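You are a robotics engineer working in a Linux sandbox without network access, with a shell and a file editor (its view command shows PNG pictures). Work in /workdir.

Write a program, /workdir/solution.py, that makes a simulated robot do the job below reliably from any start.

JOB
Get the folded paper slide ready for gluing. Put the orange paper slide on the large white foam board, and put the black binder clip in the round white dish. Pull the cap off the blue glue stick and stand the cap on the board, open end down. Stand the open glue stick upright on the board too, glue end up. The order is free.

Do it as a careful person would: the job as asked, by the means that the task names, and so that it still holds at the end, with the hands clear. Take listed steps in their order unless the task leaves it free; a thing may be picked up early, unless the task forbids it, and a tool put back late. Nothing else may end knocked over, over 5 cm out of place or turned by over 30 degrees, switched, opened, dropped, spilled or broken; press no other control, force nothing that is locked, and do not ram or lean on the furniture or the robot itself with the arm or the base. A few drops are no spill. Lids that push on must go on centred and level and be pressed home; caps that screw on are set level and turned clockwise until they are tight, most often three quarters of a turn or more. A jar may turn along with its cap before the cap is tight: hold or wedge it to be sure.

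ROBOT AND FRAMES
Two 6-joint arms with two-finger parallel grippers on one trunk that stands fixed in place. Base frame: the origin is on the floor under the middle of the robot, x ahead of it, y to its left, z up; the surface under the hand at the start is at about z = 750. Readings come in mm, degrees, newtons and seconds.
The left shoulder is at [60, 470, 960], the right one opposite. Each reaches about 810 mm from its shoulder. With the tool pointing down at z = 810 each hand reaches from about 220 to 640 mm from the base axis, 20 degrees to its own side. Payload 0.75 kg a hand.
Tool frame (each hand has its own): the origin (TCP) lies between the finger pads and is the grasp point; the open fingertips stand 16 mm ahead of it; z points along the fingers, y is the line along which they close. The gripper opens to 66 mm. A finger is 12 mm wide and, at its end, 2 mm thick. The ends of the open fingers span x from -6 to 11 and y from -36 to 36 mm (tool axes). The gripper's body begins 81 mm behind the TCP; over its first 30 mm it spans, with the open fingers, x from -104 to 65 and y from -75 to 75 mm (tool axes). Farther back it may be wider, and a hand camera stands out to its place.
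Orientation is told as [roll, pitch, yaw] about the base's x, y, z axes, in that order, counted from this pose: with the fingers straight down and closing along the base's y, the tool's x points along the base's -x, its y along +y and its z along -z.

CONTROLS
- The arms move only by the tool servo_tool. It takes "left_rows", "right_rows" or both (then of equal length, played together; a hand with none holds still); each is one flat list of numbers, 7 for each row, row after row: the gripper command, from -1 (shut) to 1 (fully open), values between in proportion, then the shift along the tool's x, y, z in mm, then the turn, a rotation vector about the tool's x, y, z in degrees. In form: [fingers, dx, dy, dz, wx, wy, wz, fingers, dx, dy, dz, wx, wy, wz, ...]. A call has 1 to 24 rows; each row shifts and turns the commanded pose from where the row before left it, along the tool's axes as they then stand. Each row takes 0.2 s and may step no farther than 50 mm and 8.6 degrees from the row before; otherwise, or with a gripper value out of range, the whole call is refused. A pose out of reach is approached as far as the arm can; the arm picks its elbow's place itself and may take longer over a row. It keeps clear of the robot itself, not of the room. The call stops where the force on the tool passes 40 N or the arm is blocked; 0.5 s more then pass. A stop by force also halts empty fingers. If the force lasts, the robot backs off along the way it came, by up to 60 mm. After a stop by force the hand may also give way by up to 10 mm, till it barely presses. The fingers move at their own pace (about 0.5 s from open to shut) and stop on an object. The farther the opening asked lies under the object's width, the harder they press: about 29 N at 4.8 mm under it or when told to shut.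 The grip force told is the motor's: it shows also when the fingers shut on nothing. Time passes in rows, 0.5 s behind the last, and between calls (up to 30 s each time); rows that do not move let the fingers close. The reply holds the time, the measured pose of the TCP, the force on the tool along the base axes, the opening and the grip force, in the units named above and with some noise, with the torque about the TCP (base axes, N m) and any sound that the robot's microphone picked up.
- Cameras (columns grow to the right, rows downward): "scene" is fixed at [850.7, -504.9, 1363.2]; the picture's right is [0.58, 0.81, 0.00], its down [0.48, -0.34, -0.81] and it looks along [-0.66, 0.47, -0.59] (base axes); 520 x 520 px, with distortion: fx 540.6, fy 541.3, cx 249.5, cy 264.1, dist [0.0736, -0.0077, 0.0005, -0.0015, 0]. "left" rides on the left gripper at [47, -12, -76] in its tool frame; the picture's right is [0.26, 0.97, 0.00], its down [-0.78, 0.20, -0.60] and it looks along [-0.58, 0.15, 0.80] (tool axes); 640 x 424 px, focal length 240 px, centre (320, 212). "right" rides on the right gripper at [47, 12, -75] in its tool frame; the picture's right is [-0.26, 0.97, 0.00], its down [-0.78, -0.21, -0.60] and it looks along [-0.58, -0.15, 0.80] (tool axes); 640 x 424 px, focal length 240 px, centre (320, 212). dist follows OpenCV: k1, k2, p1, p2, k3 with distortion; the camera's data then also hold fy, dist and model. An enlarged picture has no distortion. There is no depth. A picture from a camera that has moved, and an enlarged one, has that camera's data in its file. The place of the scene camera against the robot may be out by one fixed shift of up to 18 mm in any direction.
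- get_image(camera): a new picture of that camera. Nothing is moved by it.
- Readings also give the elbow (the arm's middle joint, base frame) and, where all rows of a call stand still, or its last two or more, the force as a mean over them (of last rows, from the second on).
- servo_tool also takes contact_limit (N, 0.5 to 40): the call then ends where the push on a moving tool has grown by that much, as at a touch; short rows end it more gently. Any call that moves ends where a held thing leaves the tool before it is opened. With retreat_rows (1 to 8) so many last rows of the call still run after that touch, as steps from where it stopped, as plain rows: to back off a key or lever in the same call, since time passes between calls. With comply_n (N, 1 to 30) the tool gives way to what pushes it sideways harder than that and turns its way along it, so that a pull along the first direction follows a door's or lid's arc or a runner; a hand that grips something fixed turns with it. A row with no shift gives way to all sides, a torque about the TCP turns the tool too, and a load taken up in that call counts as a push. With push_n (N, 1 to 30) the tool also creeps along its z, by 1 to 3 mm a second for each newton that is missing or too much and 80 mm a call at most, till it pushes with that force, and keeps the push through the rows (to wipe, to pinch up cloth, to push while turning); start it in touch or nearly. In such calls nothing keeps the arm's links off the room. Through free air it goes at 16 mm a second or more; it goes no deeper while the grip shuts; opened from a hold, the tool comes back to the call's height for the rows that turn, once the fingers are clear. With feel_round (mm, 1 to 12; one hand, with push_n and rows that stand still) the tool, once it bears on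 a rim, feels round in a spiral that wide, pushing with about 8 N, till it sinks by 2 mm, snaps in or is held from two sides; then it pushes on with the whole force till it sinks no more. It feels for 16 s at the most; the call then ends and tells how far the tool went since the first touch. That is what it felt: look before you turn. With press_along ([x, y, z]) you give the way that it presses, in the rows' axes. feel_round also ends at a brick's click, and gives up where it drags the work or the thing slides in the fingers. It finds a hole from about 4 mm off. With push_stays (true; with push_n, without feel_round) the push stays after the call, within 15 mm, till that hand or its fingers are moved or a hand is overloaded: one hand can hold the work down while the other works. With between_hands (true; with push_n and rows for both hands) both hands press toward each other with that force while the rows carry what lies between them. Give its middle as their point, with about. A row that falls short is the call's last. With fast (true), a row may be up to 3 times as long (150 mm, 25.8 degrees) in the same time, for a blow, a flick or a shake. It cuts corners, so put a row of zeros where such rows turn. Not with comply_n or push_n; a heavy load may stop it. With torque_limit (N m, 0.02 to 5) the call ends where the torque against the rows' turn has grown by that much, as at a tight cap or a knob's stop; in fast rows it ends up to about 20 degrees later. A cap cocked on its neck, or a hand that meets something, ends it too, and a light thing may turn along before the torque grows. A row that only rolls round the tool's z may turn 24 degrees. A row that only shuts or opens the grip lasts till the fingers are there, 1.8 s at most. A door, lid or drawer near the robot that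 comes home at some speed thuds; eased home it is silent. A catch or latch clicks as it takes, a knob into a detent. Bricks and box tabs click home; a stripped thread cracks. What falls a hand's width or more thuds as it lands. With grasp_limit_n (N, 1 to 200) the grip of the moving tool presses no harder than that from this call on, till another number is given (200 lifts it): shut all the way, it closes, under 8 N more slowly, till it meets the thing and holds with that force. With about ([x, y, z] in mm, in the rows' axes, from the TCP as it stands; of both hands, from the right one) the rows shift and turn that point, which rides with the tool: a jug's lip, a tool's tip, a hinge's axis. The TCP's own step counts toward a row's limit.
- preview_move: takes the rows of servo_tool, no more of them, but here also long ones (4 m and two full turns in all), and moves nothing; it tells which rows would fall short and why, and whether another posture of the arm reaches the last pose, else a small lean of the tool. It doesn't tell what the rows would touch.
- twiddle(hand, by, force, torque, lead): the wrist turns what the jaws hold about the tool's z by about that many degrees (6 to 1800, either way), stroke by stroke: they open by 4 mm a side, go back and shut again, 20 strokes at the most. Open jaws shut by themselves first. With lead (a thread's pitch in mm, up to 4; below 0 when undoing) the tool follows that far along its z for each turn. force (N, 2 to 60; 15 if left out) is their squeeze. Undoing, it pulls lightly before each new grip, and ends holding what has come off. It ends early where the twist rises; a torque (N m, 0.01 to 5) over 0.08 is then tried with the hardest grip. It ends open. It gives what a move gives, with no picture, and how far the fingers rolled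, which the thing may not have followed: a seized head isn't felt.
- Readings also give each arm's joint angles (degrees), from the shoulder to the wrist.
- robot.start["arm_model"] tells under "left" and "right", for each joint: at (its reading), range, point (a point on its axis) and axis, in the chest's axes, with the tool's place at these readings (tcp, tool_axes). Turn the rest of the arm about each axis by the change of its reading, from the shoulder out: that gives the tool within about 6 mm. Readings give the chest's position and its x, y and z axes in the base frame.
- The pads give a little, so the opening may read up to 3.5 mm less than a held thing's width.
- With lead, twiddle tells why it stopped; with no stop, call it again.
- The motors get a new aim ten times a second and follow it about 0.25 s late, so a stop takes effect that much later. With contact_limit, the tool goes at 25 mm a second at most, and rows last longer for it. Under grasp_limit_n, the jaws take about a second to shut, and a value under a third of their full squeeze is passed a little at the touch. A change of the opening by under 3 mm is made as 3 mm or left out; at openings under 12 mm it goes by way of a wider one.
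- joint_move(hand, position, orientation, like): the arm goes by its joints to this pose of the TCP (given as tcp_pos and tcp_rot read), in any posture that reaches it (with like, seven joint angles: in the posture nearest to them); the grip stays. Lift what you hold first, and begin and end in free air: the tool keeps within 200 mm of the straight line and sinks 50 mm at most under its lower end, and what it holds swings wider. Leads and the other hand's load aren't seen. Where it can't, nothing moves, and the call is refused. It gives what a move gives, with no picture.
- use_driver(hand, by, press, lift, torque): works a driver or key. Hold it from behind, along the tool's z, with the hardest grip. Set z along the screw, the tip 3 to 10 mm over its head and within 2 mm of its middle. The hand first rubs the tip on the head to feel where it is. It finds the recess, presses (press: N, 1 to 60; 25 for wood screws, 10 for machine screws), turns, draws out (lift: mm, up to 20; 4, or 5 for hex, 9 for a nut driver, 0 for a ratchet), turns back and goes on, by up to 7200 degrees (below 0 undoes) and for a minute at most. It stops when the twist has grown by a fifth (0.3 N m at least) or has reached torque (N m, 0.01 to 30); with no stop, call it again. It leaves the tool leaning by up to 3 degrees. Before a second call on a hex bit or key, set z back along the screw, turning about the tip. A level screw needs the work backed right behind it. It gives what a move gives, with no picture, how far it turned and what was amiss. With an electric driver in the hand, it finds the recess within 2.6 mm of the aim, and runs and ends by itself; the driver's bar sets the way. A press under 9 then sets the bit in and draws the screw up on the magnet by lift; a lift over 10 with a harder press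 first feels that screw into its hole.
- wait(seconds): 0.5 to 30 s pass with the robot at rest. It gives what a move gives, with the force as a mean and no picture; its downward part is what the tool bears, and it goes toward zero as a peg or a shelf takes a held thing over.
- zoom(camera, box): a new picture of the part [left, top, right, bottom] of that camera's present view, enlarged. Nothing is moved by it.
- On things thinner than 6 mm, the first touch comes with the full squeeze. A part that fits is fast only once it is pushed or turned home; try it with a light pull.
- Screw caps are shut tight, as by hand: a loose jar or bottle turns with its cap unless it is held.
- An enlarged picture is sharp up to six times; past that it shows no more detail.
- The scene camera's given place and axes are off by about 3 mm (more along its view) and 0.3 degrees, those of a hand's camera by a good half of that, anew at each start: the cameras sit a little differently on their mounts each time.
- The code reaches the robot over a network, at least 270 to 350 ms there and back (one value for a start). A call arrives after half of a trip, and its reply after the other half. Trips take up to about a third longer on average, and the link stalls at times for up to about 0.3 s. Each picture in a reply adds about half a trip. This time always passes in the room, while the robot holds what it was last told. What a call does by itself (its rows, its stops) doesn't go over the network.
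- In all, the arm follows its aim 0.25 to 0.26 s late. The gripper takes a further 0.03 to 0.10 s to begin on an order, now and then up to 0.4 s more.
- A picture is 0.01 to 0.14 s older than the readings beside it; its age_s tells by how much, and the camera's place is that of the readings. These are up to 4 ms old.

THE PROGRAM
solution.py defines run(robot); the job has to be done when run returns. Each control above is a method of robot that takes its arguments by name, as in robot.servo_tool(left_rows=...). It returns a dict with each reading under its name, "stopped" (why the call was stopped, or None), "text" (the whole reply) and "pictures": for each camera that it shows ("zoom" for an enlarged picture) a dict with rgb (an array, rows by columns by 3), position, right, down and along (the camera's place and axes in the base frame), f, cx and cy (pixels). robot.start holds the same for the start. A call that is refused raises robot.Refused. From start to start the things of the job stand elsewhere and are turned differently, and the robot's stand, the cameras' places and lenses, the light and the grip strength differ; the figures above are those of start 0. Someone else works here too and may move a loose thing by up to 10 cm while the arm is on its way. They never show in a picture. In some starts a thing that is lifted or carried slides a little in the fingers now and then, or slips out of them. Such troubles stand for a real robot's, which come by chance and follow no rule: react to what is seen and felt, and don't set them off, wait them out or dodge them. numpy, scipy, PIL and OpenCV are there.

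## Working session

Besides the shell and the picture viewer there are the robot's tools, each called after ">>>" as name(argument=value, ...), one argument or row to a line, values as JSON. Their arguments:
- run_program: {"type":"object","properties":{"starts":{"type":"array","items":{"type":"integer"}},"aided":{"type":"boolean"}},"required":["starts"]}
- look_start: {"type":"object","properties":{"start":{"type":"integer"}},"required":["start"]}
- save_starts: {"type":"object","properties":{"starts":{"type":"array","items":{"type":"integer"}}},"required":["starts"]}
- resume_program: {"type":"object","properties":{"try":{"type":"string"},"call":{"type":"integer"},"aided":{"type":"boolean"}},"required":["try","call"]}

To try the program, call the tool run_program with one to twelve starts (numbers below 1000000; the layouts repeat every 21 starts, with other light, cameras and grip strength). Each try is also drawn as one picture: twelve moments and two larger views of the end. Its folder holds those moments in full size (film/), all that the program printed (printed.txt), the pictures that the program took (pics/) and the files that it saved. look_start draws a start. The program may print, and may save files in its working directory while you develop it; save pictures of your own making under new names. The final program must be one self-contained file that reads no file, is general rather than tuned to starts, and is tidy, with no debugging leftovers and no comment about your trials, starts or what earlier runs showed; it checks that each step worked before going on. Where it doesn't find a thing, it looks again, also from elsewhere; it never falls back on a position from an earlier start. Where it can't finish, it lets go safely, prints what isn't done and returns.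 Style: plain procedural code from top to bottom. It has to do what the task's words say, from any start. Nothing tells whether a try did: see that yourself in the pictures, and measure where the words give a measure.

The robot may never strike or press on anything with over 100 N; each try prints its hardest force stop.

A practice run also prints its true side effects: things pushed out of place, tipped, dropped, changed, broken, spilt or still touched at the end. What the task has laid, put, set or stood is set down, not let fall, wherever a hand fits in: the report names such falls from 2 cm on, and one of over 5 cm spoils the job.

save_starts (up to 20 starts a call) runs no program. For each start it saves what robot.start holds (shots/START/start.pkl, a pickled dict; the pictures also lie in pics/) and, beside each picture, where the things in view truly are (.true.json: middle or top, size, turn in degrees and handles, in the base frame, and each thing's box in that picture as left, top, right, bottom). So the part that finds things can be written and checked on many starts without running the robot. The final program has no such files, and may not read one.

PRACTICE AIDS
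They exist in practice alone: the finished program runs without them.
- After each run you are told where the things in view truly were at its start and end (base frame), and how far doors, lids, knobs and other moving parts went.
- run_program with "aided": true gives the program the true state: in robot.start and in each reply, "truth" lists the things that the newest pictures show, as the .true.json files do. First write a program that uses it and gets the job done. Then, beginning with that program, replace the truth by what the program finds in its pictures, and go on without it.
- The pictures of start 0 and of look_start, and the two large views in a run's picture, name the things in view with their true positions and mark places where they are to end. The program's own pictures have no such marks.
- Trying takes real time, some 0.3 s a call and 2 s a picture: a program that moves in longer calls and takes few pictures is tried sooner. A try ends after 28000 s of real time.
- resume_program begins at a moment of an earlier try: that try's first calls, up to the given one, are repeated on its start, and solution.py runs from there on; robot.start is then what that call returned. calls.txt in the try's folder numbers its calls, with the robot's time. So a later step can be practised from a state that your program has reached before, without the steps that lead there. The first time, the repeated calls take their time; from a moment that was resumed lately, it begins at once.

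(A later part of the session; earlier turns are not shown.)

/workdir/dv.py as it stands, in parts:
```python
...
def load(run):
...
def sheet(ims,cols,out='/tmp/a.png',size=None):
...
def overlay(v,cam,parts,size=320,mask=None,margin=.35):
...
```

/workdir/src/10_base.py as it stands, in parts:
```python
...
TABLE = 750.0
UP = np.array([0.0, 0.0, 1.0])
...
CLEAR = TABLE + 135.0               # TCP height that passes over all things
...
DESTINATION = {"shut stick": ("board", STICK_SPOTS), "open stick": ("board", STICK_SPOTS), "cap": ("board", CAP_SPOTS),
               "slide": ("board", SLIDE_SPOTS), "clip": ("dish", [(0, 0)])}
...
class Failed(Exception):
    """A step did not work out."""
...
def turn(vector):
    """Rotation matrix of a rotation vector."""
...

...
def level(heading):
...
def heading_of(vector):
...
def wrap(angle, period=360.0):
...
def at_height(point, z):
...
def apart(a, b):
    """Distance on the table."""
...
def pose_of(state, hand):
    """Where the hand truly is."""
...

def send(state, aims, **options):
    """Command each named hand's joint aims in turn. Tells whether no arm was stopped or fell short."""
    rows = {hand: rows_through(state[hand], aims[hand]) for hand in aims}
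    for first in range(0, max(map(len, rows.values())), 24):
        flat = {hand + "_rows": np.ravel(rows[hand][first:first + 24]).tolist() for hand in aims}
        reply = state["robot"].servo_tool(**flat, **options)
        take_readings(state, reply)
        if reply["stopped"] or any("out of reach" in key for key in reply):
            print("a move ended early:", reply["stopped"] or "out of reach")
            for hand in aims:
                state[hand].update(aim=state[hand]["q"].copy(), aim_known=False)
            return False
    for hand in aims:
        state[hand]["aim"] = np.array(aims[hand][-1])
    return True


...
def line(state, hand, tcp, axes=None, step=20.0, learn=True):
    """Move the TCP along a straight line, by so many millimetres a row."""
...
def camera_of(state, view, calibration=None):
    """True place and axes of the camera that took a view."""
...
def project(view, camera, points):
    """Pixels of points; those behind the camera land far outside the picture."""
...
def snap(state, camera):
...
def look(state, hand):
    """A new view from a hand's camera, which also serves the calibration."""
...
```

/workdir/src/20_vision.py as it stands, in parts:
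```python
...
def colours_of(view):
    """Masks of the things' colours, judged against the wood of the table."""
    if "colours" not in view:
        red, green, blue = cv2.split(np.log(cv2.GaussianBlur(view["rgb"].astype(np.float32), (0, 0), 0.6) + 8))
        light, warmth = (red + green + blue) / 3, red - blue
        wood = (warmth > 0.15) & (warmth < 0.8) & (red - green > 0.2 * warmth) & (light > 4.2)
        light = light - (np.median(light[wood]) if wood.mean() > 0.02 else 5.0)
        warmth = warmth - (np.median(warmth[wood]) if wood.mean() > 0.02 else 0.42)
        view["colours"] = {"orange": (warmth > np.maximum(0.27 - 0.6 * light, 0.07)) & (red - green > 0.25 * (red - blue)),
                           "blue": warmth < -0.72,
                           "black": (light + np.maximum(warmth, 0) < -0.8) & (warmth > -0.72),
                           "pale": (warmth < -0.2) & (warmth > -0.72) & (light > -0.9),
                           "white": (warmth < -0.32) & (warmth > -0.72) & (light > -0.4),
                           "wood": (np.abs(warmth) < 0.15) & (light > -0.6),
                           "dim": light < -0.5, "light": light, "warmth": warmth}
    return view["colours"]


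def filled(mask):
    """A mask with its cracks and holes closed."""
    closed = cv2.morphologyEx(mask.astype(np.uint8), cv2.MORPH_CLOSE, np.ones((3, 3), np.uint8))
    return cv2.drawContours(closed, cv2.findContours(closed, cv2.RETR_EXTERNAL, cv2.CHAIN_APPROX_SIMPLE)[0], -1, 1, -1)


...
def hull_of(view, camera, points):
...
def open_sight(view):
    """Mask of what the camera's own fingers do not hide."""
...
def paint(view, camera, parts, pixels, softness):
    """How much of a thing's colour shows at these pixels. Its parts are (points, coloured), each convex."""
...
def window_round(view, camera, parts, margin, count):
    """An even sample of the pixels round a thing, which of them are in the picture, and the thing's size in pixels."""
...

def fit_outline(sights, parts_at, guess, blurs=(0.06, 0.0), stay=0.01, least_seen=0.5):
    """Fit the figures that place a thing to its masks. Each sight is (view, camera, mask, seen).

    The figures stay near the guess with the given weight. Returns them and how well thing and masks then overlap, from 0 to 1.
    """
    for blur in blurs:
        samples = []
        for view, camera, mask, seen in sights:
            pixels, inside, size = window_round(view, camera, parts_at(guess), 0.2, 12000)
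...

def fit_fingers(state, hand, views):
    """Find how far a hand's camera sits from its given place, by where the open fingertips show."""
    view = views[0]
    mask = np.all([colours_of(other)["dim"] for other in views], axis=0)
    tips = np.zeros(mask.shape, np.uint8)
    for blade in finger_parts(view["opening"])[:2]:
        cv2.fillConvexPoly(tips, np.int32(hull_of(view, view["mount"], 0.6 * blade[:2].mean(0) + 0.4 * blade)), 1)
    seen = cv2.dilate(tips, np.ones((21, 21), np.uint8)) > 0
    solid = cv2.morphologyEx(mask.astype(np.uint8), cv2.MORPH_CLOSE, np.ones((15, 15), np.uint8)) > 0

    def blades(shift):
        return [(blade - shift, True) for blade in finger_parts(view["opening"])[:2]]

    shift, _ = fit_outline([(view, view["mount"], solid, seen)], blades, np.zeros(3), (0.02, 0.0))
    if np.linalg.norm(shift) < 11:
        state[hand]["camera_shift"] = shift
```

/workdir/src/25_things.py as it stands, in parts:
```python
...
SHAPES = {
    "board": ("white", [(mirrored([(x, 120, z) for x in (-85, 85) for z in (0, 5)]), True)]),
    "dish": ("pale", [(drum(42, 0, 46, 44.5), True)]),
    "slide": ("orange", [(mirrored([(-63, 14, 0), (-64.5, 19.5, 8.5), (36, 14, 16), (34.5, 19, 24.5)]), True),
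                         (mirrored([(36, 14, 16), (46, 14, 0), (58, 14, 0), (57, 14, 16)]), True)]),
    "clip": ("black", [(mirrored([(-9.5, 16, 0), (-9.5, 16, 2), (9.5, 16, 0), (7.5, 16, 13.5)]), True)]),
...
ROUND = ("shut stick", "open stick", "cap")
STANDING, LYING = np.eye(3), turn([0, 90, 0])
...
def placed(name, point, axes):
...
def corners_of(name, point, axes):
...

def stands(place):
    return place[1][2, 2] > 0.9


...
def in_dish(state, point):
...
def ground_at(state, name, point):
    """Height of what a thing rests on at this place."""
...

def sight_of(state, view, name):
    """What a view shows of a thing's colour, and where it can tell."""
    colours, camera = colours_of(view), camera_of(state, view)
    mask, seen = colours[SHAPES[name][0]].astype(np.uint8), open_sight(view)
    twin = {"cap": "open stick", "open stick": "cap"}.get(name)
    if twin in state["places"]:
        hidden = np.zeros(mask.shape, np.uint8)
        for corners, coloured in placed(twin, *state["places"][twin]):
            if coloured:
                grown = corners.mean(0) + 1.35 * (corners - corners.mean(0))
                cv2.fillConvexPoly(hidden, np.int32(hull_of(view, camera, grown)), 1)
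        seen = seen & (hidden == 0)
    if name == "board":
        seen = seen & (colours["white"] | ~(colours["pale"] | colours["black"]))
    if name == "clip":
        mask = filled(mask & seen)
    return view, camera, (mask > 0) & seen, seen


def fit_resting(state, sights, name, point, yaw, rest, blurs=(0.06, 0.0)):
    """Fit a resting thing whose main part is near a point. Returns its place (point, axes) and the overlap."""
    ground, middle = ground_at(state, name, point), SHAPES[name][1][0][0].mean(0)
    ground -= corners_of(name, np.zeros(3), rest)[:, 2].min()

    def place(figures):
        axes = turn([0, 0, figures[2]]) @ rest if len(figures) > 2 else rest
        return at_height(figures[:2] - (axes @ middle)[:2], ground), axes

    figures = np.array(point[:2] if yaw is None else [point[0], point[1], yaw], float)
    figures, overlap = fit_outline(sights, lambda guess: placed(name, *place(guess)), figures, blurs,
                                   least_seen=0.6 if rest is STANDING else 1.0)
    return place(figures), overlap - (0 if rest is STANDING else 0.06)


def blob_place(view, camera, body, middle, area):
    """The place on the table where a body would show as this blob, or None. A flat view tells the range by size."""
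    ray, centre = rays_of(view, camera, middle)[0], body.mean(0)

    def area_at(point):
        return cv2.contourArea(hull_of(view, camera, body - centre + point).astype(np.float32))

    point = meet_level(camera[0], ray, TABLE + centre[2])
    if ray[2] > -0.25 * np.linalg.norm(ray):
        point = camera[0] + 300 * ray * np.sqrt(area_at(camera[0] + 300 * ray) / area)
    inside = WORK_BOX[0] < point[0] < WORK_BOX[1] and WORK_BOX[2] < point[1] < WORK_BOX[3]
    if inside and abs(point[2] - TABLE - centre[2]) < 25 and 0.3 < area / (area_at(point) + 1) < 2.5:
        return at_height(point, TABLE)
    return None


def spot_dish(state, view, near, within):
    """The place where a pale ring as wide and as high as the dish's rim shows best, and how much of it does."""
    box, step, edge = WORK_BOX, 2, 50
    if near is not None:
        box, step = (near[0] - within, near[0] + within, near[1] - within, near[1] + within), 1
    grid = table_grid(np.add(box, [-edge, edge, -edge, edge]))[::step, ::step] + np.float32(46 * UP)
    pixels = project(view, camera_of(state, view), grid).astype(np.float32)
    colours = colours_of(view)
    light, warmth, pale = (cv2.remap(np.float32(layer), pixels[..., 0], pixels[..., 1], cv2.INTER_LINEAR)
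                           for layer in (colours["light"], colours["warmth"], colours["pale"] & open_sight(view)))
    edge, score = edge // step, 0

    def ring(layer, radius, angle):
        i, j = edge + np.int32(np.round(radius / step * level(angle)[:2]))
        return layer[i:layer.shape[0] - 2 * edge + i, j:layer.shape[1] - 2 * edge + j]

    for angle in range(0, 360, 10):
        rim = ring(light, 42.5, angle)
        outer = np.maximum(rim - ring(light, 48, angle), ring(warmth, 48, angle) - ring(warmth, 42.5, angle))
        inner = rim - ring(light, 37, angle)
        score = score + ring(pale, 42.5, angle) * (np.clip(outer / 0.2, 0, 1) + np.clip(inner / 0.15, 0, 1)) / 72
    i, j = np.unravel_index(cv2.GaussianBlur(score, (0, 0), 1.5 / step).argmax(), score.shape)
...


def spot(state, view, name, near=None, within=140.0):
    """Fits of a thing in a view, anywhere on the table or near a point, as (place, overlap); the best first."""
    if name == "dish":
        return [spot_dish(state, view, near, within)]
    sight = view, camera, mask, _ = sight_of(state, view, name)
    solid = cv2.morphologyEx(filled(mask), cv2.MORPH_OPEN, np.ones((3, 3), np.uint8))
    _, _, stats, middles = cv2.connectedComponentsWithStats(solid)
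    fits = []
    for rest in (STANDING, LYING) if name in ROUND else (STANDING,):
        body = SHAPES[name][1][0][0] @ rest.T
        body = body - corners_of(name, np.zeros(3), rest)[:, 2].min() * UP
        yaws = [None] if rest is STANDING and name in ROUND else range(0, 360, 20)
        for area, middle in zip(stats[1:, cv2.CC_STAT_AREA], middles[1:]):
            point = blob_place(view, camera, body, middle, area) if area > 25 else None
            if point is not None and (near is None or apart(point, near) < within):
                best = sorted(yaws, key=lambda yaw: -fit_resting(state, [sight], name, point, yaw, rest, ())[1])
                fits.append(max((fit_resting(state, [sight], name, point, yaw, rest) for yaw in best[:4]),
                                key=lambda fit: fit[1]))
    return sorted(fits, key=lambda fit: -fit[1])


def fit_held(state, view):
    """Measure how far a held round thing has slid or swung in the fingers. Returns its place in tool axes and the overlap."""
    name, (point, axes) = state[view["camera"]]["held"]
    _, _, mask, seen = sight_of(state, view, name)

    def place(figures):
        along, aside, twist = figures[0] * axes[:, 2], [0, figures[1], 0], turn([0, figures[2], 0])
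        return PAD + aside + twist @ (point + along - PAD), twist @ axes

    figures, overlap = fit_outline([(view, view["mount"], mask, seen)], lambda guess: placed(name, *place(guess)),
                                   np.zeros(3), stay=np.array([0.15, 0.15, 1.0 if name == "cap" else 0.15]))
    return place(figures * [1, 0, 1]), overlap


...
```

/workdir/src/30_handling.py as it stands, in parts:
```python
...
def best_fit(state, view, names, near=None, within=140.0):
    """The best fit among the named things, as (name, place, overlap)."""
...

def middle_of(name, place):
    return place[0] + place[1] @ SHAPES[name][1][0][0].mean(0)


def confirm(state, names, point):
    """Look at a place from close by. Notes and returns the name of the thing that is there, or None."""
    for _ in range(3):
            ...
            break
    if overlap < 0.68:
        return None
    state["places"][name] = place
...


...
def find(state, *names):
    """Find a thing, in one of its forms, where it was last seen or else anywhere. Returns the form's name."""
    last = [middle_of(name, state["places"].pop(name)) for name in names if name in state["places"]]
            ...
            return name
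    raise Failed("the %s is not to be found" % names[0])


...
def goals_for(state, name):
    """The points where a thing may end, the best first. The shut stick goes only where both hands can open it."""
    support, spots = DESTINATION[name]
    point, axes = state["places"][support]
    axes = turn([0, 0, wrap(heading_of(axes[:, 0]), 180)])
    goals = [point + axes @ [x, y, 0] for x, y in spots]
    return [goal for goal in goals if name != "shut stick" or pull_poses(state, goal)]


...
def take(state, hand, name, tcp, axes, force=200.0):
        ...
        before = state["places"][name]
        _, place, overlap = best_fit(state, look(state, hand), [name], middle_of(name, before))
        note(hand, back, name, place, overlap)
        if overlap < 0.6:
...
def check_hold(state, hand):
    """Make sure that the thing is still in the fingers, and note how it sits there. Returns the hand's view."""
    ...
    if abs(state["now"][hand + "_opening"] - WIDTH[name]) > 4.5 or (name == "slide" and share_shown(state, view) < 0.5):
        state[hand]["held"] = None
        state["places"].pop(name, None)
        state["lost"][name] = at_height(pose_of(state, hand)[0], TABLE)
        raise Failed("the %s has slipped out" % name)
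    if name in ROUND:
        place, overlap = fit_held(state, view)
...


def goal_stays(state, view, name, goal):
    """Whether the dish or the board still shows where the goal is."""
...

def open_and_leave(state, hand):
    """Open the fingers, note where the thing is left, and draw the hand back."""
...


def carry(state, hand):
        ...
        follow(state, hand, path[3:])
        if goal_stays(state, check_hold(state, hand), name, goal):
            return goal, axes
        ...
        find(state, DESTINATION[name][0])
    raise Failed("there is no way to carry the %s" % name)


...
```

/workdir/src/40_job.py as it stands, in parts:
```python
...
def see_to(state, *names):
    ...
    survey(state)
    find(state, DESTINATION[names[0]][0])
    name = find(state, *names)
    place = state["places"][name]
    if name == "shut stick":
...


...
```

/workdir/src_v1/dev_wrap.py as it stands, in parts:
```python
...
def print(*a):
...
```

```bash
cd /workdir && for k in 1 2 3 6; do echo == $k; awk '/\(.dish.,\)/{f=1} f' runs/013_start$k/log.txt | head -$([ $k = 6 ] && echo 30 || echo 16) | cut -c1-130; done; for k in 1 2 3 4 5 6; do echo $k $(grep -E '^[0-9]+ v[0-9]+ [0-9]+ -?[0-9]' runs/013_start$k/log.txt | awk '{printf "%s:%s ",$3,$4}'); done
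```

```text
== 1
282 v42 ('dish',) [ 352. -186.  773.] dish [ 352. -185.  750.] y0 up1.0 1.00
286 v43 ('clip',) [584.3 -66.8 753.9] clip [588.1 -63.  750. ] y157 up1.0 0.87
286 v43 plan clip right [579.5 -61.9 770.8] [ 0.64 -0.03 -0.77]
294 v44 right 110.00 clip [587.9 -64.6 750. ] y157 up1.0 0.92
298 v45 right 45.00 clip [584.2 -62.8 750. ] y-6 up1.0 0.74
310 v45 gripped 0.00 [0.6 1.  2.8]
310 v45 PRINT the fingers did not close on the clip
321 v46 survey clip [615. -57. 750.] y-66 up1.0 0.87
327 v47 ('dish',) [ 352. -185.  773.] dish [ 353. -184.  750.] y0 up1.0 1.00
330 v48 ('clip',) [614.8 -56.5 753.9] clip [616.6 -57.7 750. ] y113 up1.0 0.88
330 v48 PRINT no hand can get at the clip
339 v50 ('dish',) [ 353. -184.  773.] dish [ 353. -184.  750.] y0 up1.0 1.00
342 v51 ('clip',) [616.8 -58.1 753.9] clip [617.1 -57.6 750. ] y114 up1.0 0.89
342 v51 PRINT no hand can get at the clip
351 v53 ('dish',) [ 353. -184.  773.] dish [ 353. -184.  750.] y0 up1.0 0.98
355 v54 ('clip',) [617.3 -58.1 753.9] clip [617.  -57.7 750. ] y113 up1.0 0.89
== 2
286 v42 ('dish',) [ 280. -128.  773.] dish [ 279. -128.  750.] y0 up1.0 1.00
290 v43 ('clip',) [ 500.3 -124.4  753.9] clip [ 501.7 -120.2  750. ] y-96 up1.0 0.91
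290 v43 plan clip right [ 501.8 -119.2  770. ] [ 0.  0. -1.]
297 v44 right 110.00 clip [ 501.8 -119.8  750. ] y-95 up1.0 0.96
304 v45 right 45.00 clip [ 501.9 -120.   750. ] y-96 up1.0 0.92
310 v45 gripped 31.40 [ 1.3  0.6 -0.7]
310 v45 carry clip [ 279. -128.  750.] [ 0.  0. -1.]
318 v47 dish [ 279. -128.  750.] y0 up1.0 0.61
324 v48 down [0.2 0.2 2.5]
340 v51 ('dish',) [ 279. -128.  773.] dish [ 280. -128.  750.] y0 up1.0 1.00
342 v52 ('clip',) [ 277.4 -128.1  764.2] clip [ 292.5 -137.7  758. ] y39 up1.0 0.60
351 v54 ('clip',) [ 277.8 -133.9  761.9] clip [ 292.4 -137.5  758. ] y40 up1.0 0.62
371 v58 ('clip',) [570.8 235.7 753.9] clip [555.9 277.  750. ] y170 up1.0 0.28
385 v61 ('clip',) [ 285.9 -130.   761.9] clip [ 292.6 -137.1  758. ] y39 up1.0 0.60
394 v62 ('clip',) [571.6 239.4 753.9] clip [556.5 272.7 750. ] y168 up1.0 0.27
412 v65 ('clip',) [ 280.2 -125.7  761.9] clip [ 291.5 -137.9  758. ] y32 up1.0 0.56
== 3
285 v43 ('dish',) [ 428. -148.  773.] dish [ 425. -148.  750.] y0 up1.0 0.93
293 v44 ('clip',) [505.4  48.3 753.9] clip [500.7  50.6 750. ] y115 up1.0 0.93
293 v44 plan clip left [500.1  51.9 771.1] [ 0.07 -0.16 -0.98]
300 v45 left 110.00 clip [500.6  50.6 750. ] y115 up1.0 0.88
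303 v46 left 45.00 clip [500.8  51.3 750. ] y114 up1.0 0.87
309 v46 gripped 31.50 [ 0.8 -1.4  0.5]
309 v46 carry clip [390. -40. 750.] [ 0.07 -0.16 -0.98]
321 v49 down [ 0.02 -0.55 -0.08]
337 v52 ('dish',) [ 425. -148.  773.] dish [ 425. -147.  750.] y0 up1.0 0.93
339 v53 ('clip',) [390.4 -46.5 753.7] clip [390.5 -47.4 750. ] y113 up1.0 0.87
339 v53 plan clip right [388.5 -42.8 770. ] [ 0.  0. -1.]
346 v54 right 110.00 clip [390.3 -46.  750. ] y-66 up1.0 0.87
349 v55 right 45.00 clip [390.  -45.7 750. ] y-68 up1.0 0.87
359 v55 gripped 31.50 [-0.47 -0.29 -0.92]
359 v55 carry clip [ 425. -147.  750.] [-0. -0. -1.]
365 v57 dish [ 425. -146.  750.] y0 up1.0 0.61
== 6
288 v42 ('dish',) [412. -70. 773.] dish [410. -70. 750.] y0 up1.0 0.94
297 v43 ('clip',) [522.5  48.2 753.9] clip [523.   48.2 750. ] y136 up1.0 0.87
297 v43 plan clip left [520.2  51.  771.6] [ 0.24 -0.24 -0.94]
303 v44 left 110.00 clip [521.3  49.9 750. ] y-43 up1.0 0.87
307 v45 left 45.00 clip [521.1  50.  750. ] y-43 up1.0 0.91
319 v45 gripped 30.70 [0.56 0.02 0.56]
319 v45 carry clip [340.   0. 750.] [ 0.25 -0.23 -0.94]
332 v48 down [-0.13 -0.38 -0.13]
348 v51 ('dish',) [410. -70. 773.] dish [410. -70. 750.] y0 up1.0 0.94
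359 v52 ('clip',) [336.4   2.1 754. ] clip [338.4   1.1 750. ] y137 up1.0 0.95
359 v52 plan clip right [334.8   4.6 770. ] [ 0.  0. -1.]
371 v53 right 110.00 clip [338.3   1.8 750. ] y-44 up1.0 0.97
379 v54 right 45.00 clip [338.2   1.8 750. ] y-43 up1.0 0.95
390 v54 gripped 30.70 [ 0.14 -0.   -0.  ]
390 v54 carry clip [410. -70. 750.] [ 0. -0. -1.]
397 v56 dish [421. -79. 750.] y0 up1.0 0.17
397 v56 PRINT the dish has been moved
403 v57 ('dish',) [410. -70. 773.] dish [ 444. -116.  750.] y0 up1.0 0.67
406 v58 ('dish',) [ 444. -116.  773.] dish [ 444. -117.  750.] y0 up1.0 0.61
415 v60 ('dish',) [ 444. -118.  773.] dish [ 444. -117.  750.] y0 up1.0 0.63
433 v62 ('dish',) [ 444. -116.  773.] dish [ 444. -117.  750.] y0 up1.0 0.65
452 v64 ('dish',) [ 444. -116.  773.] dish [ 444. -117.  750.] y0 up1.0 0.66
479 v69 ('dish',) [ 446. -116.  773.] dish [ 446. -116.  750.] y0 up1.0 0.66
487 v71 PRINT the dish is not to be found
490 v71 PRINT a move ended early: stopped in row 3 (right hand): the held thing left the tool; the commanded pose is now the measu
490 v71 PRINT the right hand could not finish a move
495 v72 survey dish [ 446. -116.  750.] y0 up1.0 0.75
502 v73 ('dish',) [ 446. -116.  773.] dish [ 445. -116.  750.] y0 up1.0 0.93
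506 v74 ('clip',) [ 509.6 -402.6  978.8] None None 0.00
519 v77 ('clip',) [566.5 294.8 753.9] clip [554.1 331.9 750. ] y173 up1.0 0.40
1 6:-0.19 9:-0.23 12:-0.01 15:-0.10 18:3.94 21:5.12 24:7.43 27:18.76
2 6:-0.11 9:-0.18 12:-0.51 15:-0.51 18:-0.49 21:19.52
3 6:-0.02 9:0.52 12:0.89 15:1.57 18:5.50 21:6.98 24:7.99 27:9.11 30:11.34 33:13.84
4 6:0.21 9:0.27 12:0.58 15:3.59 18:4.95 21:6.50 24:7.71 27:10.83 30:18.41
5 6:-0.08 9:-0.00 12:-0.04 15:-0.42 18:-0.22 21:7.26 24:9.49 27:17.04
6 6:-0.18 9:-0.00 12:-0.32 15:-0.42 18:-0.26 21:-0.39 24:15.02
```

```bash
cd /workdir && cat > /tmp/t.py <<'EOF'
exec(open('dv.py').read())
note=lambda *a:print(*a)
ims=[]
def crop(run,i,pt,size=250,m=1.5):
    S,V,T=load(run);v=V[i];S['calibration']=v['cal'];S['places']=v['places']
    _,cam,mask,seen=sight_of(S,v,'clip')
    v2=dict(v);v2['rgb']=np.uint8(255*(v['rgb']/255.)**.6)
    pl=(np.array(pt[:3],float),turn([0,0,pt[3]]))
    ims.append(overlay(v2,cam,placed('clip',*pl),size,mask,m))
    c=colours_of(v);px=np.int32(project(v,cam,middle_of('clip',pl)));print(run,i,np.percentile(c['light'][px[1]-6:px[1]+6,px[0]-6:px[0]+6],[10,50,90]),v['rgb'][px[1],px[0]])
crop('013_start1',43,(588,-63,750,157));crop('013_start1',44,(588,-64,750,157));crop('013_start1',45,(588,-64,750,157));crop('013_start1',48,(616.6,-57.7,750,113))
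crop('013_start2',45,(501.9,-120,750,-96))
crop('013_start2',52,(279,-128,758,-96),m=3);crop('013_start2',54,(279,-128,758,-96),m=3);crop('012_start0',54,(346,-341,758,-15),m=3);crop('012_start0',66,(346,-341,758,-15),m=3)
S,V,T=load('013_start3');print([ (i,v['camera']) for i,v in enumerate(V)][58:66])
crop('013_start3',62,(426,-155,758,114),m=3)
sheet(ims,5)
EOF
python /tmp/t.py
```

```text
013_start1 43 [-1.66 -1.39 -0.72] [47 46 43]
013_start1 44 [-1.75 -1.71 -1.69] [28 28 25]
013_start1 45 [-1.82 -1.8  -1.77] [25 24 22]
013_start1 48 [-1.7  -1.62 -1.13] [28 28 29]
013_start2 45 [-1.68 -1.43 -1.  ] [37 36 33]
013_start2 52 [-1.65 -1.52 -0.66] [24 23 22]
013_start2 54 [-1.62 -1.44 -0.69] [24 23 21]
012_start0 54 [-1.37 -1.3  -0.48] [34 35 38]
012_start0 66 [-1.39 -1.3  -0.46] [28 31 33]
[(58, 'right'), (59, 'right'), (60, 'scene'), (61, 'right'), (62, 'right'), (63, 'scene'), (64, 'right'), (65, 'left')]
013_start3 62 [-1.62 -1.52 -0.52] [22 23 27]
```

View /tmp/a.png

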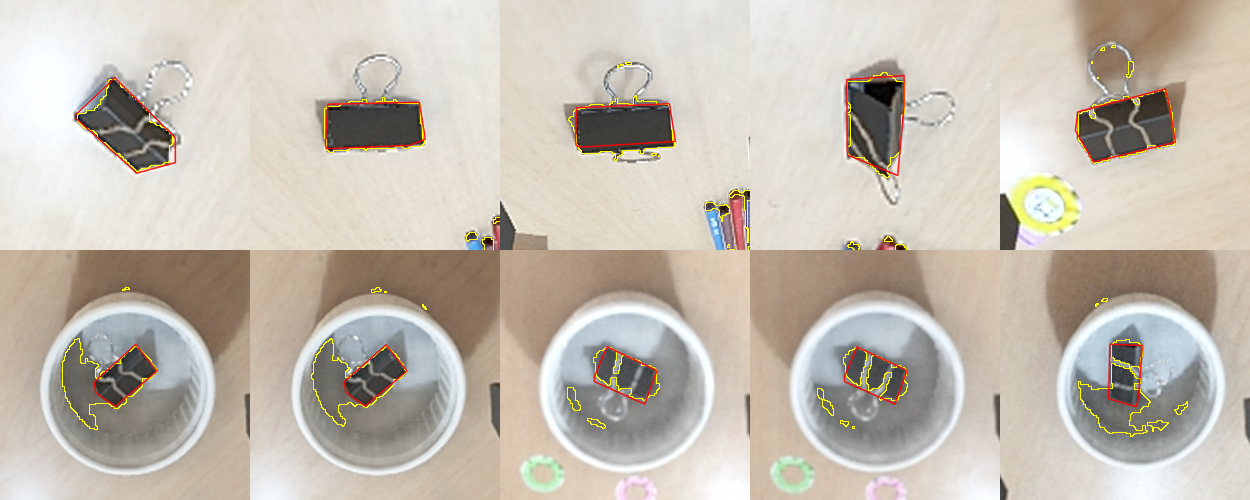

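```bash
cd /workdir && python - <<'EOF'
p='src/25_things.py'
s=open(p).read()
old=s[s.index('def sight_of('):s.index('def fit_resting(')]
new='''def covered_by(view, camera, corners):
    """Mask of a convex body."""
    return cv2.fillConvexPoly(np.zeros(view["rgb"].shape[:2], np.uint8), np.int32(hull_of(view, camera, corners)), 1) > 0


def sight_of(state, view, name):
    """What a view shows of a thing's colour, and where it can tell."""
    colours, camera = colours_of(view), camera_of(state, view)
    mask, seen = colours[SHAPES[name][0]], open_sight(view)
    twin = {"cap": "open stick", "open stick": "cap"}.get(name)
    if twin in state["places"]:
        for corners, coloured in placed(twin, *state["places"][twin]):
            if coloured:
                seen &= ~covered_by(view, camera, corners.mean(0) + 1.35 * (corners - corners.mean(0)))
    if name == "board":
        seen &= colours["white"] | ~(colours["pale"] | colours["black"])
    if name == "clip":
        if "dish" in state["places"]:       # the shade in the dish is nearly as dark as the clip
            dish = covered_by(view, camera, corners_of("dish", *state["places"]["dish"])) & seen
            mask = mask & (~dish | (colours["light"] < np.percentile(np.append(colours["light"][dish], 0), 1) + 0.45))
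        mask = filled(mask & seen) > 0
    return view, camera, mask & seen, seen


'''
s=s.replace(old,new)
old=s[s.index('    light, warmth, pale = (cv2.remap'):s.index('def spot(')]
new='''    seen = open_sight(view)
    light, warmth, pale, hidden = (cv2.remap(np.float32(layer), pixels[..., 0], pixels[..., 1], cv2.INTER_LINEAR)
                                   for layer in (colours["light"], colours["warmth"], colours["pale"] & seen, ~seen))
    edge, shown, due = edge // step, 0, 0

    def ring(layer, radius, angle):
        i, j = edge + np.int32(np.round(radius / step * level(angle)[:2]))
        return layer[i:layer.shape[0] - 2 * edge + i, j:layer.shape[1] - 2 * edge + j]

    for angle in range(0, 360, 10):
        rim = ring(light, 42.5, angle)
        outer = np.maximum(rim - ring(light, 48, angle), ring(warmth, 48, angle) - ring(warmth, 42.5, angle))
        inner = rim - ring(light, 37, angle)
        shown = shown + ring(pale, 42.5, angle) * (np.clip(outer / 0.2, 0, 1) + np.clip(inner / 0.15, 0, 1)) / 2
        due = due + 1 - ring(hidden, 42.5, angle)
    score = shown / np.maximum(due, 24)
    i, j = np.unravel_index(cv2.GaussianBlur(score, (0, 0), 1.5 / step).argmax(), score.shape)
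    return (at_height(grid[edge + i, edge + j], TABLE), STANDING), float(score[i, j])


'''
s=s.replace(old,new)
open(p,'w').write(s)
EOF
cat > /tmp/t.py <<'EOF'
exec(open('dv.py').read())
note=lambda *a:print(*a)
S,V,T=load('013_start6')
for i in (56,57,58,59,60,61,62,63,64):
    v=V[i];S['calibration']=v['cal'];S['places']=v['places']
    t=time.time();p,s=spot_dish(S,v,np.array([410,-70,750.]),130);print(i,v['camera'],p[0],round(s,2),round(time.time()-t,1))
TR={0:-15,1:158,2:-96,3:115,4:118,5:157,6:-44}
import re
for k in TR:
    run='012_start0' if k==0 else '013_start%d'%k
    S,V,T=load(run);n=0
    for l in open('runs/%s/log.txt'%run):
        m=re.match(r"\d+ v(\d+) (\('clip',\) \[.*?\]|\w+ [\d.]+) clip \[(.*?)\] y(-?\d+)",l)
        if not m or n>7: continue
        v=V[int(m[1])];S['calibration']=v['cal'];S['places']=v['places'];pt=np.array(m[3].split(),float)
        if pt[1]>200: continue
        n+=1
        sg=sight_of(S,v,'clip');out=''
        for y in (TR[k],TR[k]+180):
            p,o=fit_resting(S,[sg],'clip',pt,y,STANDING);out+=' | %s %4.0f %.2f'%(p[0][:2].round(1),wrap(heading_of(p[1][:,0])-y),o)
        b=spot(S,v,'clip',pt)
        ray=middle_of('clip',p)-sg[1][0]
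        print(k,m[1],'elev %.0f'%np.degrees(np.arcsin(-ray[2]/np.linalg.norm(ray))),'dish' if pt[2]>751 else '',out,'| spot %.0f %.2f'%(wrap(heading_of(b[0][0][1][:,0])-TR[k]),b[0][1]) if b else None)
EOF
python /tmp/t.py; ls shots
```

```text
56 right [ 444. -118.  750.] 0.41 0.0
57 right [ 444. -116.  750.] 0.81 0.0
58 right [ 444. -117.  750.] 0.7 0.0
59 scene [ 445. -117.  750.] 0.77 0.0
60 right [ 444. -117.  750.] 0.73 0.0
61 left [ 444. -116.  750.] 0.93 0.0
62 right [ 444. -117.  750.] 0.73 0.0
63 left [ 444. -116.  750.] 0.85 0.0
64 right [ 444. -117.  750.] 0.77 0.0
0 45 elev 71   | [ 502.4 -122.8]   -3 0.74 | [ 503.1 -123.1]    0 0.78 | spot 180 0.78
0 46 elev 77   | [ 502.2 -122.1]    0 0.84 | [ 502.9 -122.2]   -0 0.89 | spot 180 0.89
0 47 elev 69   | [ 502.1 -121.9]    1 0.80 | [ 503.3 -122.2]   -0 0.86 | spot 180 0.86
0 54 elev 72 dish  | [ 344.7 -341. ]    0 0.65 | [ 345.6 -341.4]    1 0.70 None
0 66 elev 72 dish  | [ 344.7 -341.2]    0 0.63 | [ 345.6 -341.5]    1 0.68 None
0 68 elev 70 dish  | [ 344.5 -340.9]   -2 0.63 | [ 345.6 -341.2]   -1 0.70 None
1 43 elev 58   | [588.1 -63. ]   -1 0.87 | [587.3 -62.4]   -3 0.76 | spot -1 0.87
1 44 elev 40   | [587.9 -64.6]   -1 0.92 | [585.9 -63.5]    1 0.67 | spot -1 0.92
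1 45 elev 34   | [588.6 -64.7]    1 0.80 | [585.3 -63.2]    4 0.73 | spot -164 0.74
1 48 elev 45   | [616.6 -57.6]  -44 0.88 | [616.3 -57.2]  -42 0.86 | spot -45 0.88
1 51 elev 45   | [617.1 -57.6]  -44 0.89 | [616.8 -57.2]  -41 0.87 | spot -44 0.89
1 54 elev 46   | [617.  -57.7]  -45 0.89 | [616.6 -57.3]  -41 0.87 | spot -45 0.89
1 57 elev 45   | [616.8 -57.6]  -45 0.89 | [616.5 -57.2]  -41 0.88 | spot -44 0.90
1 60 elev 45   | [616.5 -57.8]  -45 0.88 | [616.3 -57.4]  -41 0.86 | spot -45 0.88
2 43 elev 72   | [ 501.7 -120.2]    0 0.91 | [ 501.8 -120.7]    1 0.87 | spot 0 0.91
2 44 elev 76   | [ 501.8 -119.8]    1 0.96 | [ 501.8 -120.4]    0 0.89 | spot 1 0.96
2 45 elev 71   | [ 502. -120.]   -0 0.93 | [ 501.8 -121.3]    1 0.84 | spot 0 0.92
2 52 elev 72 dish  | [ 279.3 -127.8]    1 0.75 | [ 279.4 -128.5]    2 0.71 | spot 1 0.75
2 54 elev 71 dish  | [ 279.6 -127.7]    0 0.85 | [ 279.7 -128.6]    1 0.78 | spot 0 0.85
2 61 elev 73 dish  | [ 279.3 -127.4]    0 0.85 | [ 279.4 -128.1]    1 0.80 | spot 0 0.85
2 65 elev 73 dish  | [ 279.2 -127.3]    1 0.81 | [ 279.3 -128. ]    2 0.76 | spot 1 0.81
2 69 elev 71 dish  | [ 279.4 -127. ]    1 0.80 | [ 279.4 -127.9]    3 0.74 | spot 1 0.80
3 44 elev 60   | [500.7  50.6]   -0 0.93 | [500.1  52.4]   -6 0.76 | spot -0 0.93
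3 45 elev 68   | [500.6  50.6]    0 0.88 | [500.1  51.9]   -1 0.76 | spot 0 0.88
3 46 elev 63   | [500.8  51.3]   -1 0.87 | [499.8  53.8]   -5 0.79 | spot -1 0.87
3 53 elev 73   | [390.5 -47.4]   -2 0.87 | [390.4 -47.3]   -1 0.84 | spot -2 0.87
3 54 elev 77   | [390.7 -46.6]   -1 0.83 | [390.3 -46. ]    0 0.87 | spot 179 0.87
3 55 elev 72   | [390.6 -46.3]   -4 0.82 | [390.  -45.7]   -3 0.86 | spot 177 0.87
3 62 elev 73 dish  | [ 425.8 -155.9]    4 0.62 | [ 426.2 -155.8]    7 0.59 None
3 64 elev 76 dish  | [ 425.7 -156. ]    1 0.65 | [ 425.6 -155.8]    2 0.63 None
4 43 elev 72   | [ 495.2 -104.8]   -1 0.89 | [ 495.2 -104.7]    1 0.88 | spot -0 0.90
4 44 elev 78   | [ 495.6 -106. ]    0 0.89 | [ 495.3 -105.5]    0 0.92 | spot 180 0.92
4 45 elev 72   | [ 495.5 -105.7]   -1 0.84 | [ 495.  -105.2]   -1 0.86 | spot 179 0.86
4 52 elev 72 dish  | [ 250.5 -197.9]   -1 0.70 | [ 250.4 -197.7]    2 0.68 | spot -1 0.70
4 64 elev 72 dish  | [ 250.1 -197.3]   -0 0.70 | [ 250.1 -197.2]    2 0.68 | spot -0 0.70
5 43 elev 59   | [546.2  44.5]   -3 0.92 | [544.3  45.3]   -1 0.74 | spot -3 0.92
5 44 elev 58   | [546.3  44.5]   -1 0.95 | [544.9  45.2]   -1 0.75 | spot -1 0.95
5 45 elev 53   | [546.   44.4]   -2 0.91 | [544.5  45.3]   -4 0.73 | spot -2 0.91
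5 52 elev 73   | [395.7   0.2]   -0 0.92 | [395.8   0.3]    0 0.90 | spot -0 0.92
5 53 elev 77   | [395.1  -0.5]   -1 0.90 | [394.3  -0.2]   -0 0.89 | spot -1 0.90
5 54 elev 72   | [395.1  -0.4]    1 0.87 | [393.7   0.1]    3 0.88 | spot -178 0.88
5 61 elev 72 dish  | [ 374.9 -104.4]   -3 0.75 | [ 374.7 -104.2]   -3 0.75 | spot -3 0.76
5 63 elev 73 dish  | [ 374.9 -104.2]   -2 0.71 | [ 374.8 -104.3]   -2 0.71 | spot -2 0.72
6 43 elev 59   | [521.3  49.9]   -0 0.83 | [523.   48.2]   -0 0.87 | spot 180 0.87
6 44 elev 57   | [521.2  50. ]    0 0.87 | [522.9  48.4]    1 0.85 | spot 1 0.87
6 45 elev 51   | [521.1  50.1]    1 0.91 | [522.5  48.1]   -2 0.75 | spot 1 0.91
6 52 elev 72   | [337.6   1.8]    1 0.86 | [338.4   1.1]    1 0.95 | spot -179 0.95
6 53 elev 78   | [338.3   1.8]    0 0.97 | [338.6   1.6]    1 0.93 | spot 0 0.97
6 54 elev 73   | [338.2   1.8]    1 0.95 | [339.    1.1]    1 0.87 | spot 1 0.95
0
1
10
11
12
13
14
15
16
17
18
19
2
3
4
5
6
7
8
9
```

```bash
cd /workdir && cat > /tmp/t.py <<'EOF'
exec(open('dv.py').read())
note=lambda *a:print(*a)
for run,i,pt,y in (('012_start0',54,(345,-341),-15),('012_start0',66,(345,-341),-15),('013_start2',52,(279,-128),-96),('013_start3',62,(426,-156),114),('013_start3',64,(426,-156),114),('013_start4',52,(250,-198),118),('013_start5',61,(375,-104),157),('012_start0',45,(502,-123),-15),('013_start1',45,(588,-64),158),('013_start1',43,(588,-64),158)):
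    S,V,T=load(run);v=V[i];S['calibration']=v['cal'];S['places']=v['places'];c=colours_of(v);out=''
    cam=camera_of(S,v);seen=open_sight(v)
    for th in (-.6,-.7,-.8,-.9,-1.,-1.1,-1.2,-1.3):
        m=filled((c['light']+np.maximum(c['warmth'],0)<th)&(c['warmth']>-.72)&seen)>0
        p,o=fit_resting(S,[(v,cam,m&seen,seen)],'clip',np.array([*pt,750.]),y,STANDING);out+=' %.2f'%o
    print(run,i,out)
EOF
python /tmp/t.py
```

```text
012_start0 54  0.63 0.70 0.72 0.65 0.61 0.57 0.50 0.34
012_start0 66  0.59 0.66 0.66 0.65 0.61 0.57 0.51 0.34
013_start2 52  0.41 0.52 0.61 0.76 0.89 0.90 0.79 0.71
013_start3 62  0.53 0.53 0.52 0.61 0.63 0.62 0.59 0.52
013_start3 64  0.57 0.56 0.58 0.69 0.71 0.65 0.61 0.57
013_start4 52  0.54 0.70 0.84 0.88 0.85 0.80 0.74 0.70
013_start5 61  0.37 0.54 0.67 0.83 0.90 0.89 0.77 0.67
012_start0 45  0.81 0.77 0.74 0.67 0.57 0.51 0.47 0.41
013_start1 45  0.75 0.77 0.80 0.83 0.85 0.87 0.88 0.90
013_start1 43  0.91 0.90 0.87 0.85 0.83 0.82 0.80 0.76
```

```bash
cd /workdir && python - <<'EOF'
p='src/20_vision.py'
s=open(p).read()
old=s[s.index('        view["colours"] = {"orange"'):s.index('    return view["colours"]')]
new='''        darkness = -(light + np.maximum(warmth, 0)) * (warmth > -0.72)
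        view["colours"] = {"orange": (warmth > np.maximum(0.27 - 0.6 * light, 0.07)) & (red - green > 0.25 * (red - blue)),
                           "blue": warmth < -0.72,
                           "black": darkness > 0.8,
                           "pale": (warmth < -0.2) & (warmth > -0.72) & (light > -0.9),
                           "white": (warmth < -0.32) & (warmth > -0.72) & (light > -0.4),
                           "wood": (np.abs(warmth) < 0.15) & (light > -0.6),
                           "dim": light < -0.5, "light": light, "warmth": warmth, "darkness": darkness}
'''
s=s.replace(old,new)
s=s.replace('''def filled(mask):
    """A mask with its cracks and holes closed."""
    closed = cv2.morphologyEx(mask.astype(np.uint8), cv2.MORPH_CLOSE, np.ones((3, 3), np.uint8))''','''def filled(mask, crack=3):
    """A mask with its cracks and holes closed."""
    closed = cv2.morphologyEx(mask.astype(np.uint8), cv2.MORPH_CLOSE, np.ones((crack, crack), np.uint8))''')
open(p,'w').write(s)

p='src/25_things.py'
s=open(p).read()
old=s[s.index('def sight_of('):s.index('def fit_resting(')]
new='''def sights_of(state, view, name):
    """What a view shows of a thing's colour, and where it can tell. Black is taken at three depths, as shade comes near it."""
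    colours, camera, seen = colours_of(view), camera_of(state, view), open_sight(view)
    twin = {"cap": "open stick", "open stick": "cap"}.get(name)
    if twin in state["places"]:
        for corners, coloured in placed(twin, *state["places"][twin]):
            if coloured:
                seen &= ~covered_by(view, camera, corners.mean(0) + 1.35 * (corners - corners.mean(0)))
    if name == "board":
        seen &= colours["white"] | ~(colours["pale"] | colours["black"])
    masks = [colours[SHAPES[name][0]]]
    if name == "clip":
        masks = [filled((colours["darkness"] > depth) & seen, 5 if "mount" in view else 3) > 0 for depth in (0.6, 0.8, 1.0)]
    return [(view, camera, mask & seen, seen) for mask in masks]


'''
s=s.replace(old,new)
old=s[s.index('def fit_resting('):s.index('def blob_place(')]
new='''def fit_resting(state, sight, name, point, yaw, rest, blurs=(0.06, 0.0)):
    """Fit a resting thing whose main part is near a point. Returns its place (point, axes) and the overlap."""
    ground, middle = ground_at(state, name, point), SHAPES[name][1][0][0].mean(0)
    ground -= corners_of(name, np.zeros(3), rest)[:, 2].min()

    def place(figures):
        axes = turn([0, 0, figures[2]]) @ rest if len(figures) > 2 else rest
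        return at_height(figures[:2] - (axes @ middle)[:2], ground), axes

    figures = np.array(point[:2] if yaw is None else [point[0], point[1], yaw], float)
    figures, overlap = fit_outline(sight, lambda guess: placed(name, *place(guess)), figures, blurs,
                                   least_seen=0.6 if rest is STANDING else 1.0)
    return place(figures), overlap - (0 if rest is STANDING else 0.06)


'''
s=s.replace(old,new)
old=s[s.index('def spot(state'):s.index('def fit_held(')]
new='''def spot(state, view, name, near=None, within=140.0):
    """Fits of a thing in a view, anywhere on the table or near a point, as (place, overlap); the best first."""
    if name == "dish":
        return [spot_dish(state, view, near, within)]
    fits = []
    for sight, rest in itertools.product(sights_of(state, view, name), (STANDING, LYING) if name in ROUND else (STANDING,)):
        solid = cv2.morphologyEx(filled(sight[2]), cv2.MORPH_OPEN, np.ones((3, 3), np.uint8))
        _, _, stats, middles = cv2.connectedComponentsWithStats(solid)
        body = SHAPES[name][1][0][0] @ rest.T - corners_of(name, np.zeros(3), rest)[:, 2].min() * UP
        yaws = [None] if rest is STANDING and name in ROUND else range(0, 360, 20)
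        for area, middle in zip(stats[1:, cv2.CC_STAT_AREA], middles[1:]):
            point = blob_place(view, sight[1], body, middle, area) if area > 25 else None
            if point is not None and (near is None or apart(point, near) < within):
                best = sorted(yaws, key=lambda yaw: -fit_resting(state, sight, name, point, yaw, rest, ())[1])
                fits += [fit_resting(state, sight, name, point, yaw, rest) for yaw in best[:4]]
    distinct = []
    for place, overlap in sorted(fits, key=lambda fit: -fit[1]):
        if all(apart(place[0], better[0]) > 25 for better, _ in distinct):
            distinct.append((place, overlap))
    return distinct


def refit(state, view, name):
    """Fit a thing in a view, starting from its known place. Returns its place and the overlap."""
    place = state["places"][name]
    rest, yaw = (STANDING, heading_of(place[1][:, 0])) if stands(place) else (LYING, heading_of(place[1][:, 2]))
    yaws = [None] if rest is STANDING and name in ROUND else [yaw, yaw + 180]
    return max((fit_resting(state, sight, name, middle_of(name, place), yaw, rest)
                for sight in sights_of(state, view, name) for yaw in yaws), key=lambda fit: fit[1])


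'''
s=s.replace(old,new)
s=s.replace('''    _, _, mask, seen = sight_of(state, view, name)

    def place''','''    _, _, mask, seen = sights_of(state, view, name)[0]

    def place''')
s=s.replace('fit_outline([(view, view["mount"], mask, seen)], lambda','fit_outline((view, view["mount"], mask, seen), lambda')
s=s.replace('''def stands(place):''','''def middle_of(name, place):
    return place[0] + place[1] @ SHAPES[name][1][0][0].mean(0)


def stands(place):''')
open(p,'w').write(s)

p='src/20_vision.py'
s=open(p).read()
old=s[s.index('def fit_outline('):s.index('def fit_fingers(')]
new='''def fit_outline(sight, parts_at, guess, blurs=(0.06, 0.0), stay=0.01, least_seen=0.5):
    """Fit the figures that place a thing to a sight of it: (view, camera, mask of its colour, mask of what is seen).

    The figures stay near the guess with the given weight. Returns them and how well thing and mask then overlap, from 0 to 1.
    """
    view, camera, mask, seen = sight
    for blur in blurs:
        pixels, inside, size = window_round(view, camera, parts_at(guess), 0.2, 12000)
        softness = max(0.8, min(blur * size, 7.0), 0.012 * size)
        weight = cv2.GaussianBlur(seen.astype(np.float32), (0, 0), softness)
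        shown = cv2.GaussianBlur((mask & seen).astype(np.float32), (0, 0), softness) / (weight + 1e-6)
        pixels = pixels[inside]
        pixels = pixels[seen[pixels[:, 1], pixels[:, 0]]]
        edge = paint(view, camera, parts_at(guess), pixels, 2 * softness)
        pixels = pixels[(edge > 0.02) & (edge < 0.98)]
        pixels = pixels[::len(pixels) // 900 + 1]
        if len(pixels) < 20:
            return guess, 0.0

        def misses(change):
            due = paint(view, camera, parts_at(guess + change), pixels, softness)
            return np.r_[due - shown[pixels[:, 1], pixels[:, 0]], stay * change]

        guess = guess + least_squares(misses, np.zeros(len(guess)), method="lm", x_scale=1.0, ftol=1e-3,
                                      max_nfev=20 * len(guess)).x
    pixels, inside, _ = window_round(view, camera, parts_at(guess), 0.15, 3000)
    due = paint(view, camera, parts_at(guess), pixels, 0.3) > 0.5
    columns, rows = (pixels * inside[:, None]).T
    shown, visible = mask[rows, columns], seen[rows, columns] & inside
    return guess, np.sum(due & shown & visible) / max(np.sum((due | shown) & visible), least_seen * np.sum(due), 1)


'''
s=s.replace(old,new)
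s=s.replace('fit_outline([(view, view["mount"], solid, seen)], blades','fit_outline((view, view["mount"], solid, seen), blades')
open(p,'w').write(s)

p='src/30_handling.py'
s=open(p).read()
s=s.replace('''def middle_of(name, place):
    return place[0] + place[1] @ SHAPES[name][1][0][0].mean(0)


''','')
s=s.replace('''        _, place, overlap = best_fit(state, look(state, hand), [name], middle_of(name, before))
''','''        view = look(state, hand)
        place, overlap = refit(state, view, name)
        if overlap < 0.75:
            place, overlap = max([(place, overlap)] + spot(state, view, name, before[0]), key=lambda fit: fit[1])
''')
s=s.replace('''    if overlap < 0.68:
        return None''','''    if overlap < (0.6 if name == "clip" and in_dish(state, point) else 0.68):
        return None''')
# find returns None
s=s.replace('''Returns the form's name."""''','''Returns the form's name or None."""''')
s=s.replace('''    raise Failed("the %s is not to be found" % names[0])
''','''    print("the %s is not to be found" % names[0])
    return None
''')
s=s.replace('''    support, spots = DESTINATION[name]
    point, axes''','''    support, spots = DESTINATION[name]
    if support not in state["places"]:
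        return []
    point, axes''')
s=s.replace('''        state[hand]["held"] = None
        state["places"].pop(name, None)
        state["lost"][name] = at_height(pose_of(state, hand)[0], TABLE)
        raise Failed("the %s has slipped out" % name)
''','''        lose(state, hand)
''')
old=s[s.index('        if goal_stays(state, check_hold'):s.index('    raise Failed("there is no way to carry')]
new='''        view = check_hold(state, hand)
        if goal_stays(state, view, name, goal):
            return goal, axes
        follow_goal(state, hand, view, DESTINATION[name][0])
'''
s=s.replace(old,new)
s=s.replace('''def open_and_leave(''','''def follow_goal(state, hand, view, support):
    """Find the dish or the board after it has been moved, if need be by lifting the hand with its load."""
    print("the %s has been moved" % support)
    near = state["places"][support][0]
    _, place, overlap = max((best_fit(state, each, [support], near) for each in (view, snap(state, "scene"))),
                            key=lambda fit: fit[2])
    note("moved", support, place, overlap)
    if overlap > 0.68:
        state["places"][support] = place
    else:
        line(state, hand, at_height(pose_of(state, hand)[0], CLEAR + 50))
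        find(state, support)


def open_and_leave(''')
open(p,'w').write(s)

p='src/10_base.py'
s=open(p).read()
s=s.replace('''def send(state''','''def lose(state, hand):
    """Note that the held thing has slipped out, and where to look for it."""
    name, state[hand]["held"] = state[hand]["held"][0], None
    state["places"].pop(name, None)
    state["lost"][name] = at_height(pose_of(state, hand)[0], TABLE)
    raise Failed("the %s has slipped out" % name)


def send(state''')
s=s.replace('''                state[hand].update(aim=state[hand]["q"].copy(), aim_known=False)
            return False''','''                state[hand].update(aim=state[hand]["q"].copy(), aim_known=False)
            for hand in aims:
                if state[hand]["held"] and "(%s hand): the held thing left" % hand in (reply["stopped"] or ""):
                    lose(state, hand)
            return False''')
open(p,'w').write(s)

p='src/40_job.py'
s=open(p).read()
s=s.replace('''    find(state, DESTINATION[names[0]][0])
    name = find(state, *names)
''','''    name = find(state, DESTINATION[names[0]][0]) and find(state, *names)
    if name is None:
        return False
''')
s=s.replace('> 13','> 15')
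open(p,'w').write(s)
EOF
grep -n "sight_of\|fit_outline(\[" src/[0-9]*.py; cat > /tmp/t.py <<'EOF'
exec(open('dv.py').read())
note=lambda *a:print(*a)
for run,i,pt,y in (('012_start0',54,(345,-341),-15),('012_start0',66,(345,-341),-15),('013_start2',52,(279,-128),-96),('013_start3',62,(426,-156),114),('013_start3',64,(426,-156),114),('013_start4',52,(250,-198),118),('013_start5',61,(375,-104),157),('012_start0',45,(502,-123),-15),('013_start1',45,(588,-64),158),('013_start1',43,(588,-64),158)):
    S,V,T=load(run);v=V[i];S['calibration']=v['cal'];S['places']=dict(v['places']);S['places']['clip']=(np.array([*pt,750.]),turn([0,0,y]))
    t=time.time();p,o=refit(S,v,'clip');t1=time.time();b=spot(S,v,'clip',p[0])
    print(run,i,p[0],round(wrap(heading_of(p[1][:,0])-y)),round(o,2),'|',[(q[0][:2].round(),round(wrap(heading_of(q[1][:,0])-y)),round(o,2)) for q,o in b[:2]],round(t1-t,1),round(time.time()-t1,1))
EOF
python /tmp/t.py
```

```text
012_start0 54 [ 345.68 -341.41  758.  ] -179 0.83 | [(array([ 346., -342.]), 180, np.float64(0.84))] 0.1 0.2
012_start0 66 [ 345.69 -341.54  758.  ] 180 0.82 | [(array([ 346., -342.]), 180, np.float64(0.82)), (array([ 373., -360.]), 146, np.float64(0.46))] 0.1 0.2
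013_start2 52 [ 279.47 -128.12  758.  ] -2 0.87 | [(array([ 279., -128.]), -2, np.float64(0.87)), (array([ 238., -142.]), 136, np.float64(0.31))] 0.1 0.2
013_start3 62 [ 426.23 -155.97  758.  ] 4 0.73 | [(array([ 426., -156.]), 4, np.float64(0.73)), (array([ 390., -174.]), 82, np.float64(0.28))] 0.1 0.2
013_start3 64 [ 425.84 -155.66  758.  ] 2 0.78 | [(array([ 426., -156.]), 3, np.float64(0.79)), (array([ 398., -181.]), 91, np.float64(0.25))] 0.1 0.2
013_start4 52 [ 249.81 -197.39  758.  ] 1 0.89 | [(array([ 250., -197.]), 1, np.float64(0.89)), (array([ 269., -218.]), 0, np.float64(0.37))] 0.1 0.2
013_start5 61 [ 374.79 -104.42  758.  ] -2 0.91 | [(array([ 375., -104.]), -2, np.float64(0.91))] 0.1 0.1
012_start0 45 [ 502.76 -123.6   750.  ] 180 0.85 | [(array([ 503., -124.]), 180, np.float64(0.85))] 0.1 0.2
013_start1 45 [589.21 -64.57 750.  ] 2 0.85 | [(array([584., -63.]), -169, np.float64(0.77))] 0.1 0.2
013_start1 43 [587.92 -63.25 750.  ] 0 0.91 | [(array([588., -63.]), 0, np.float64(0.91))] 0.1 0.1
```

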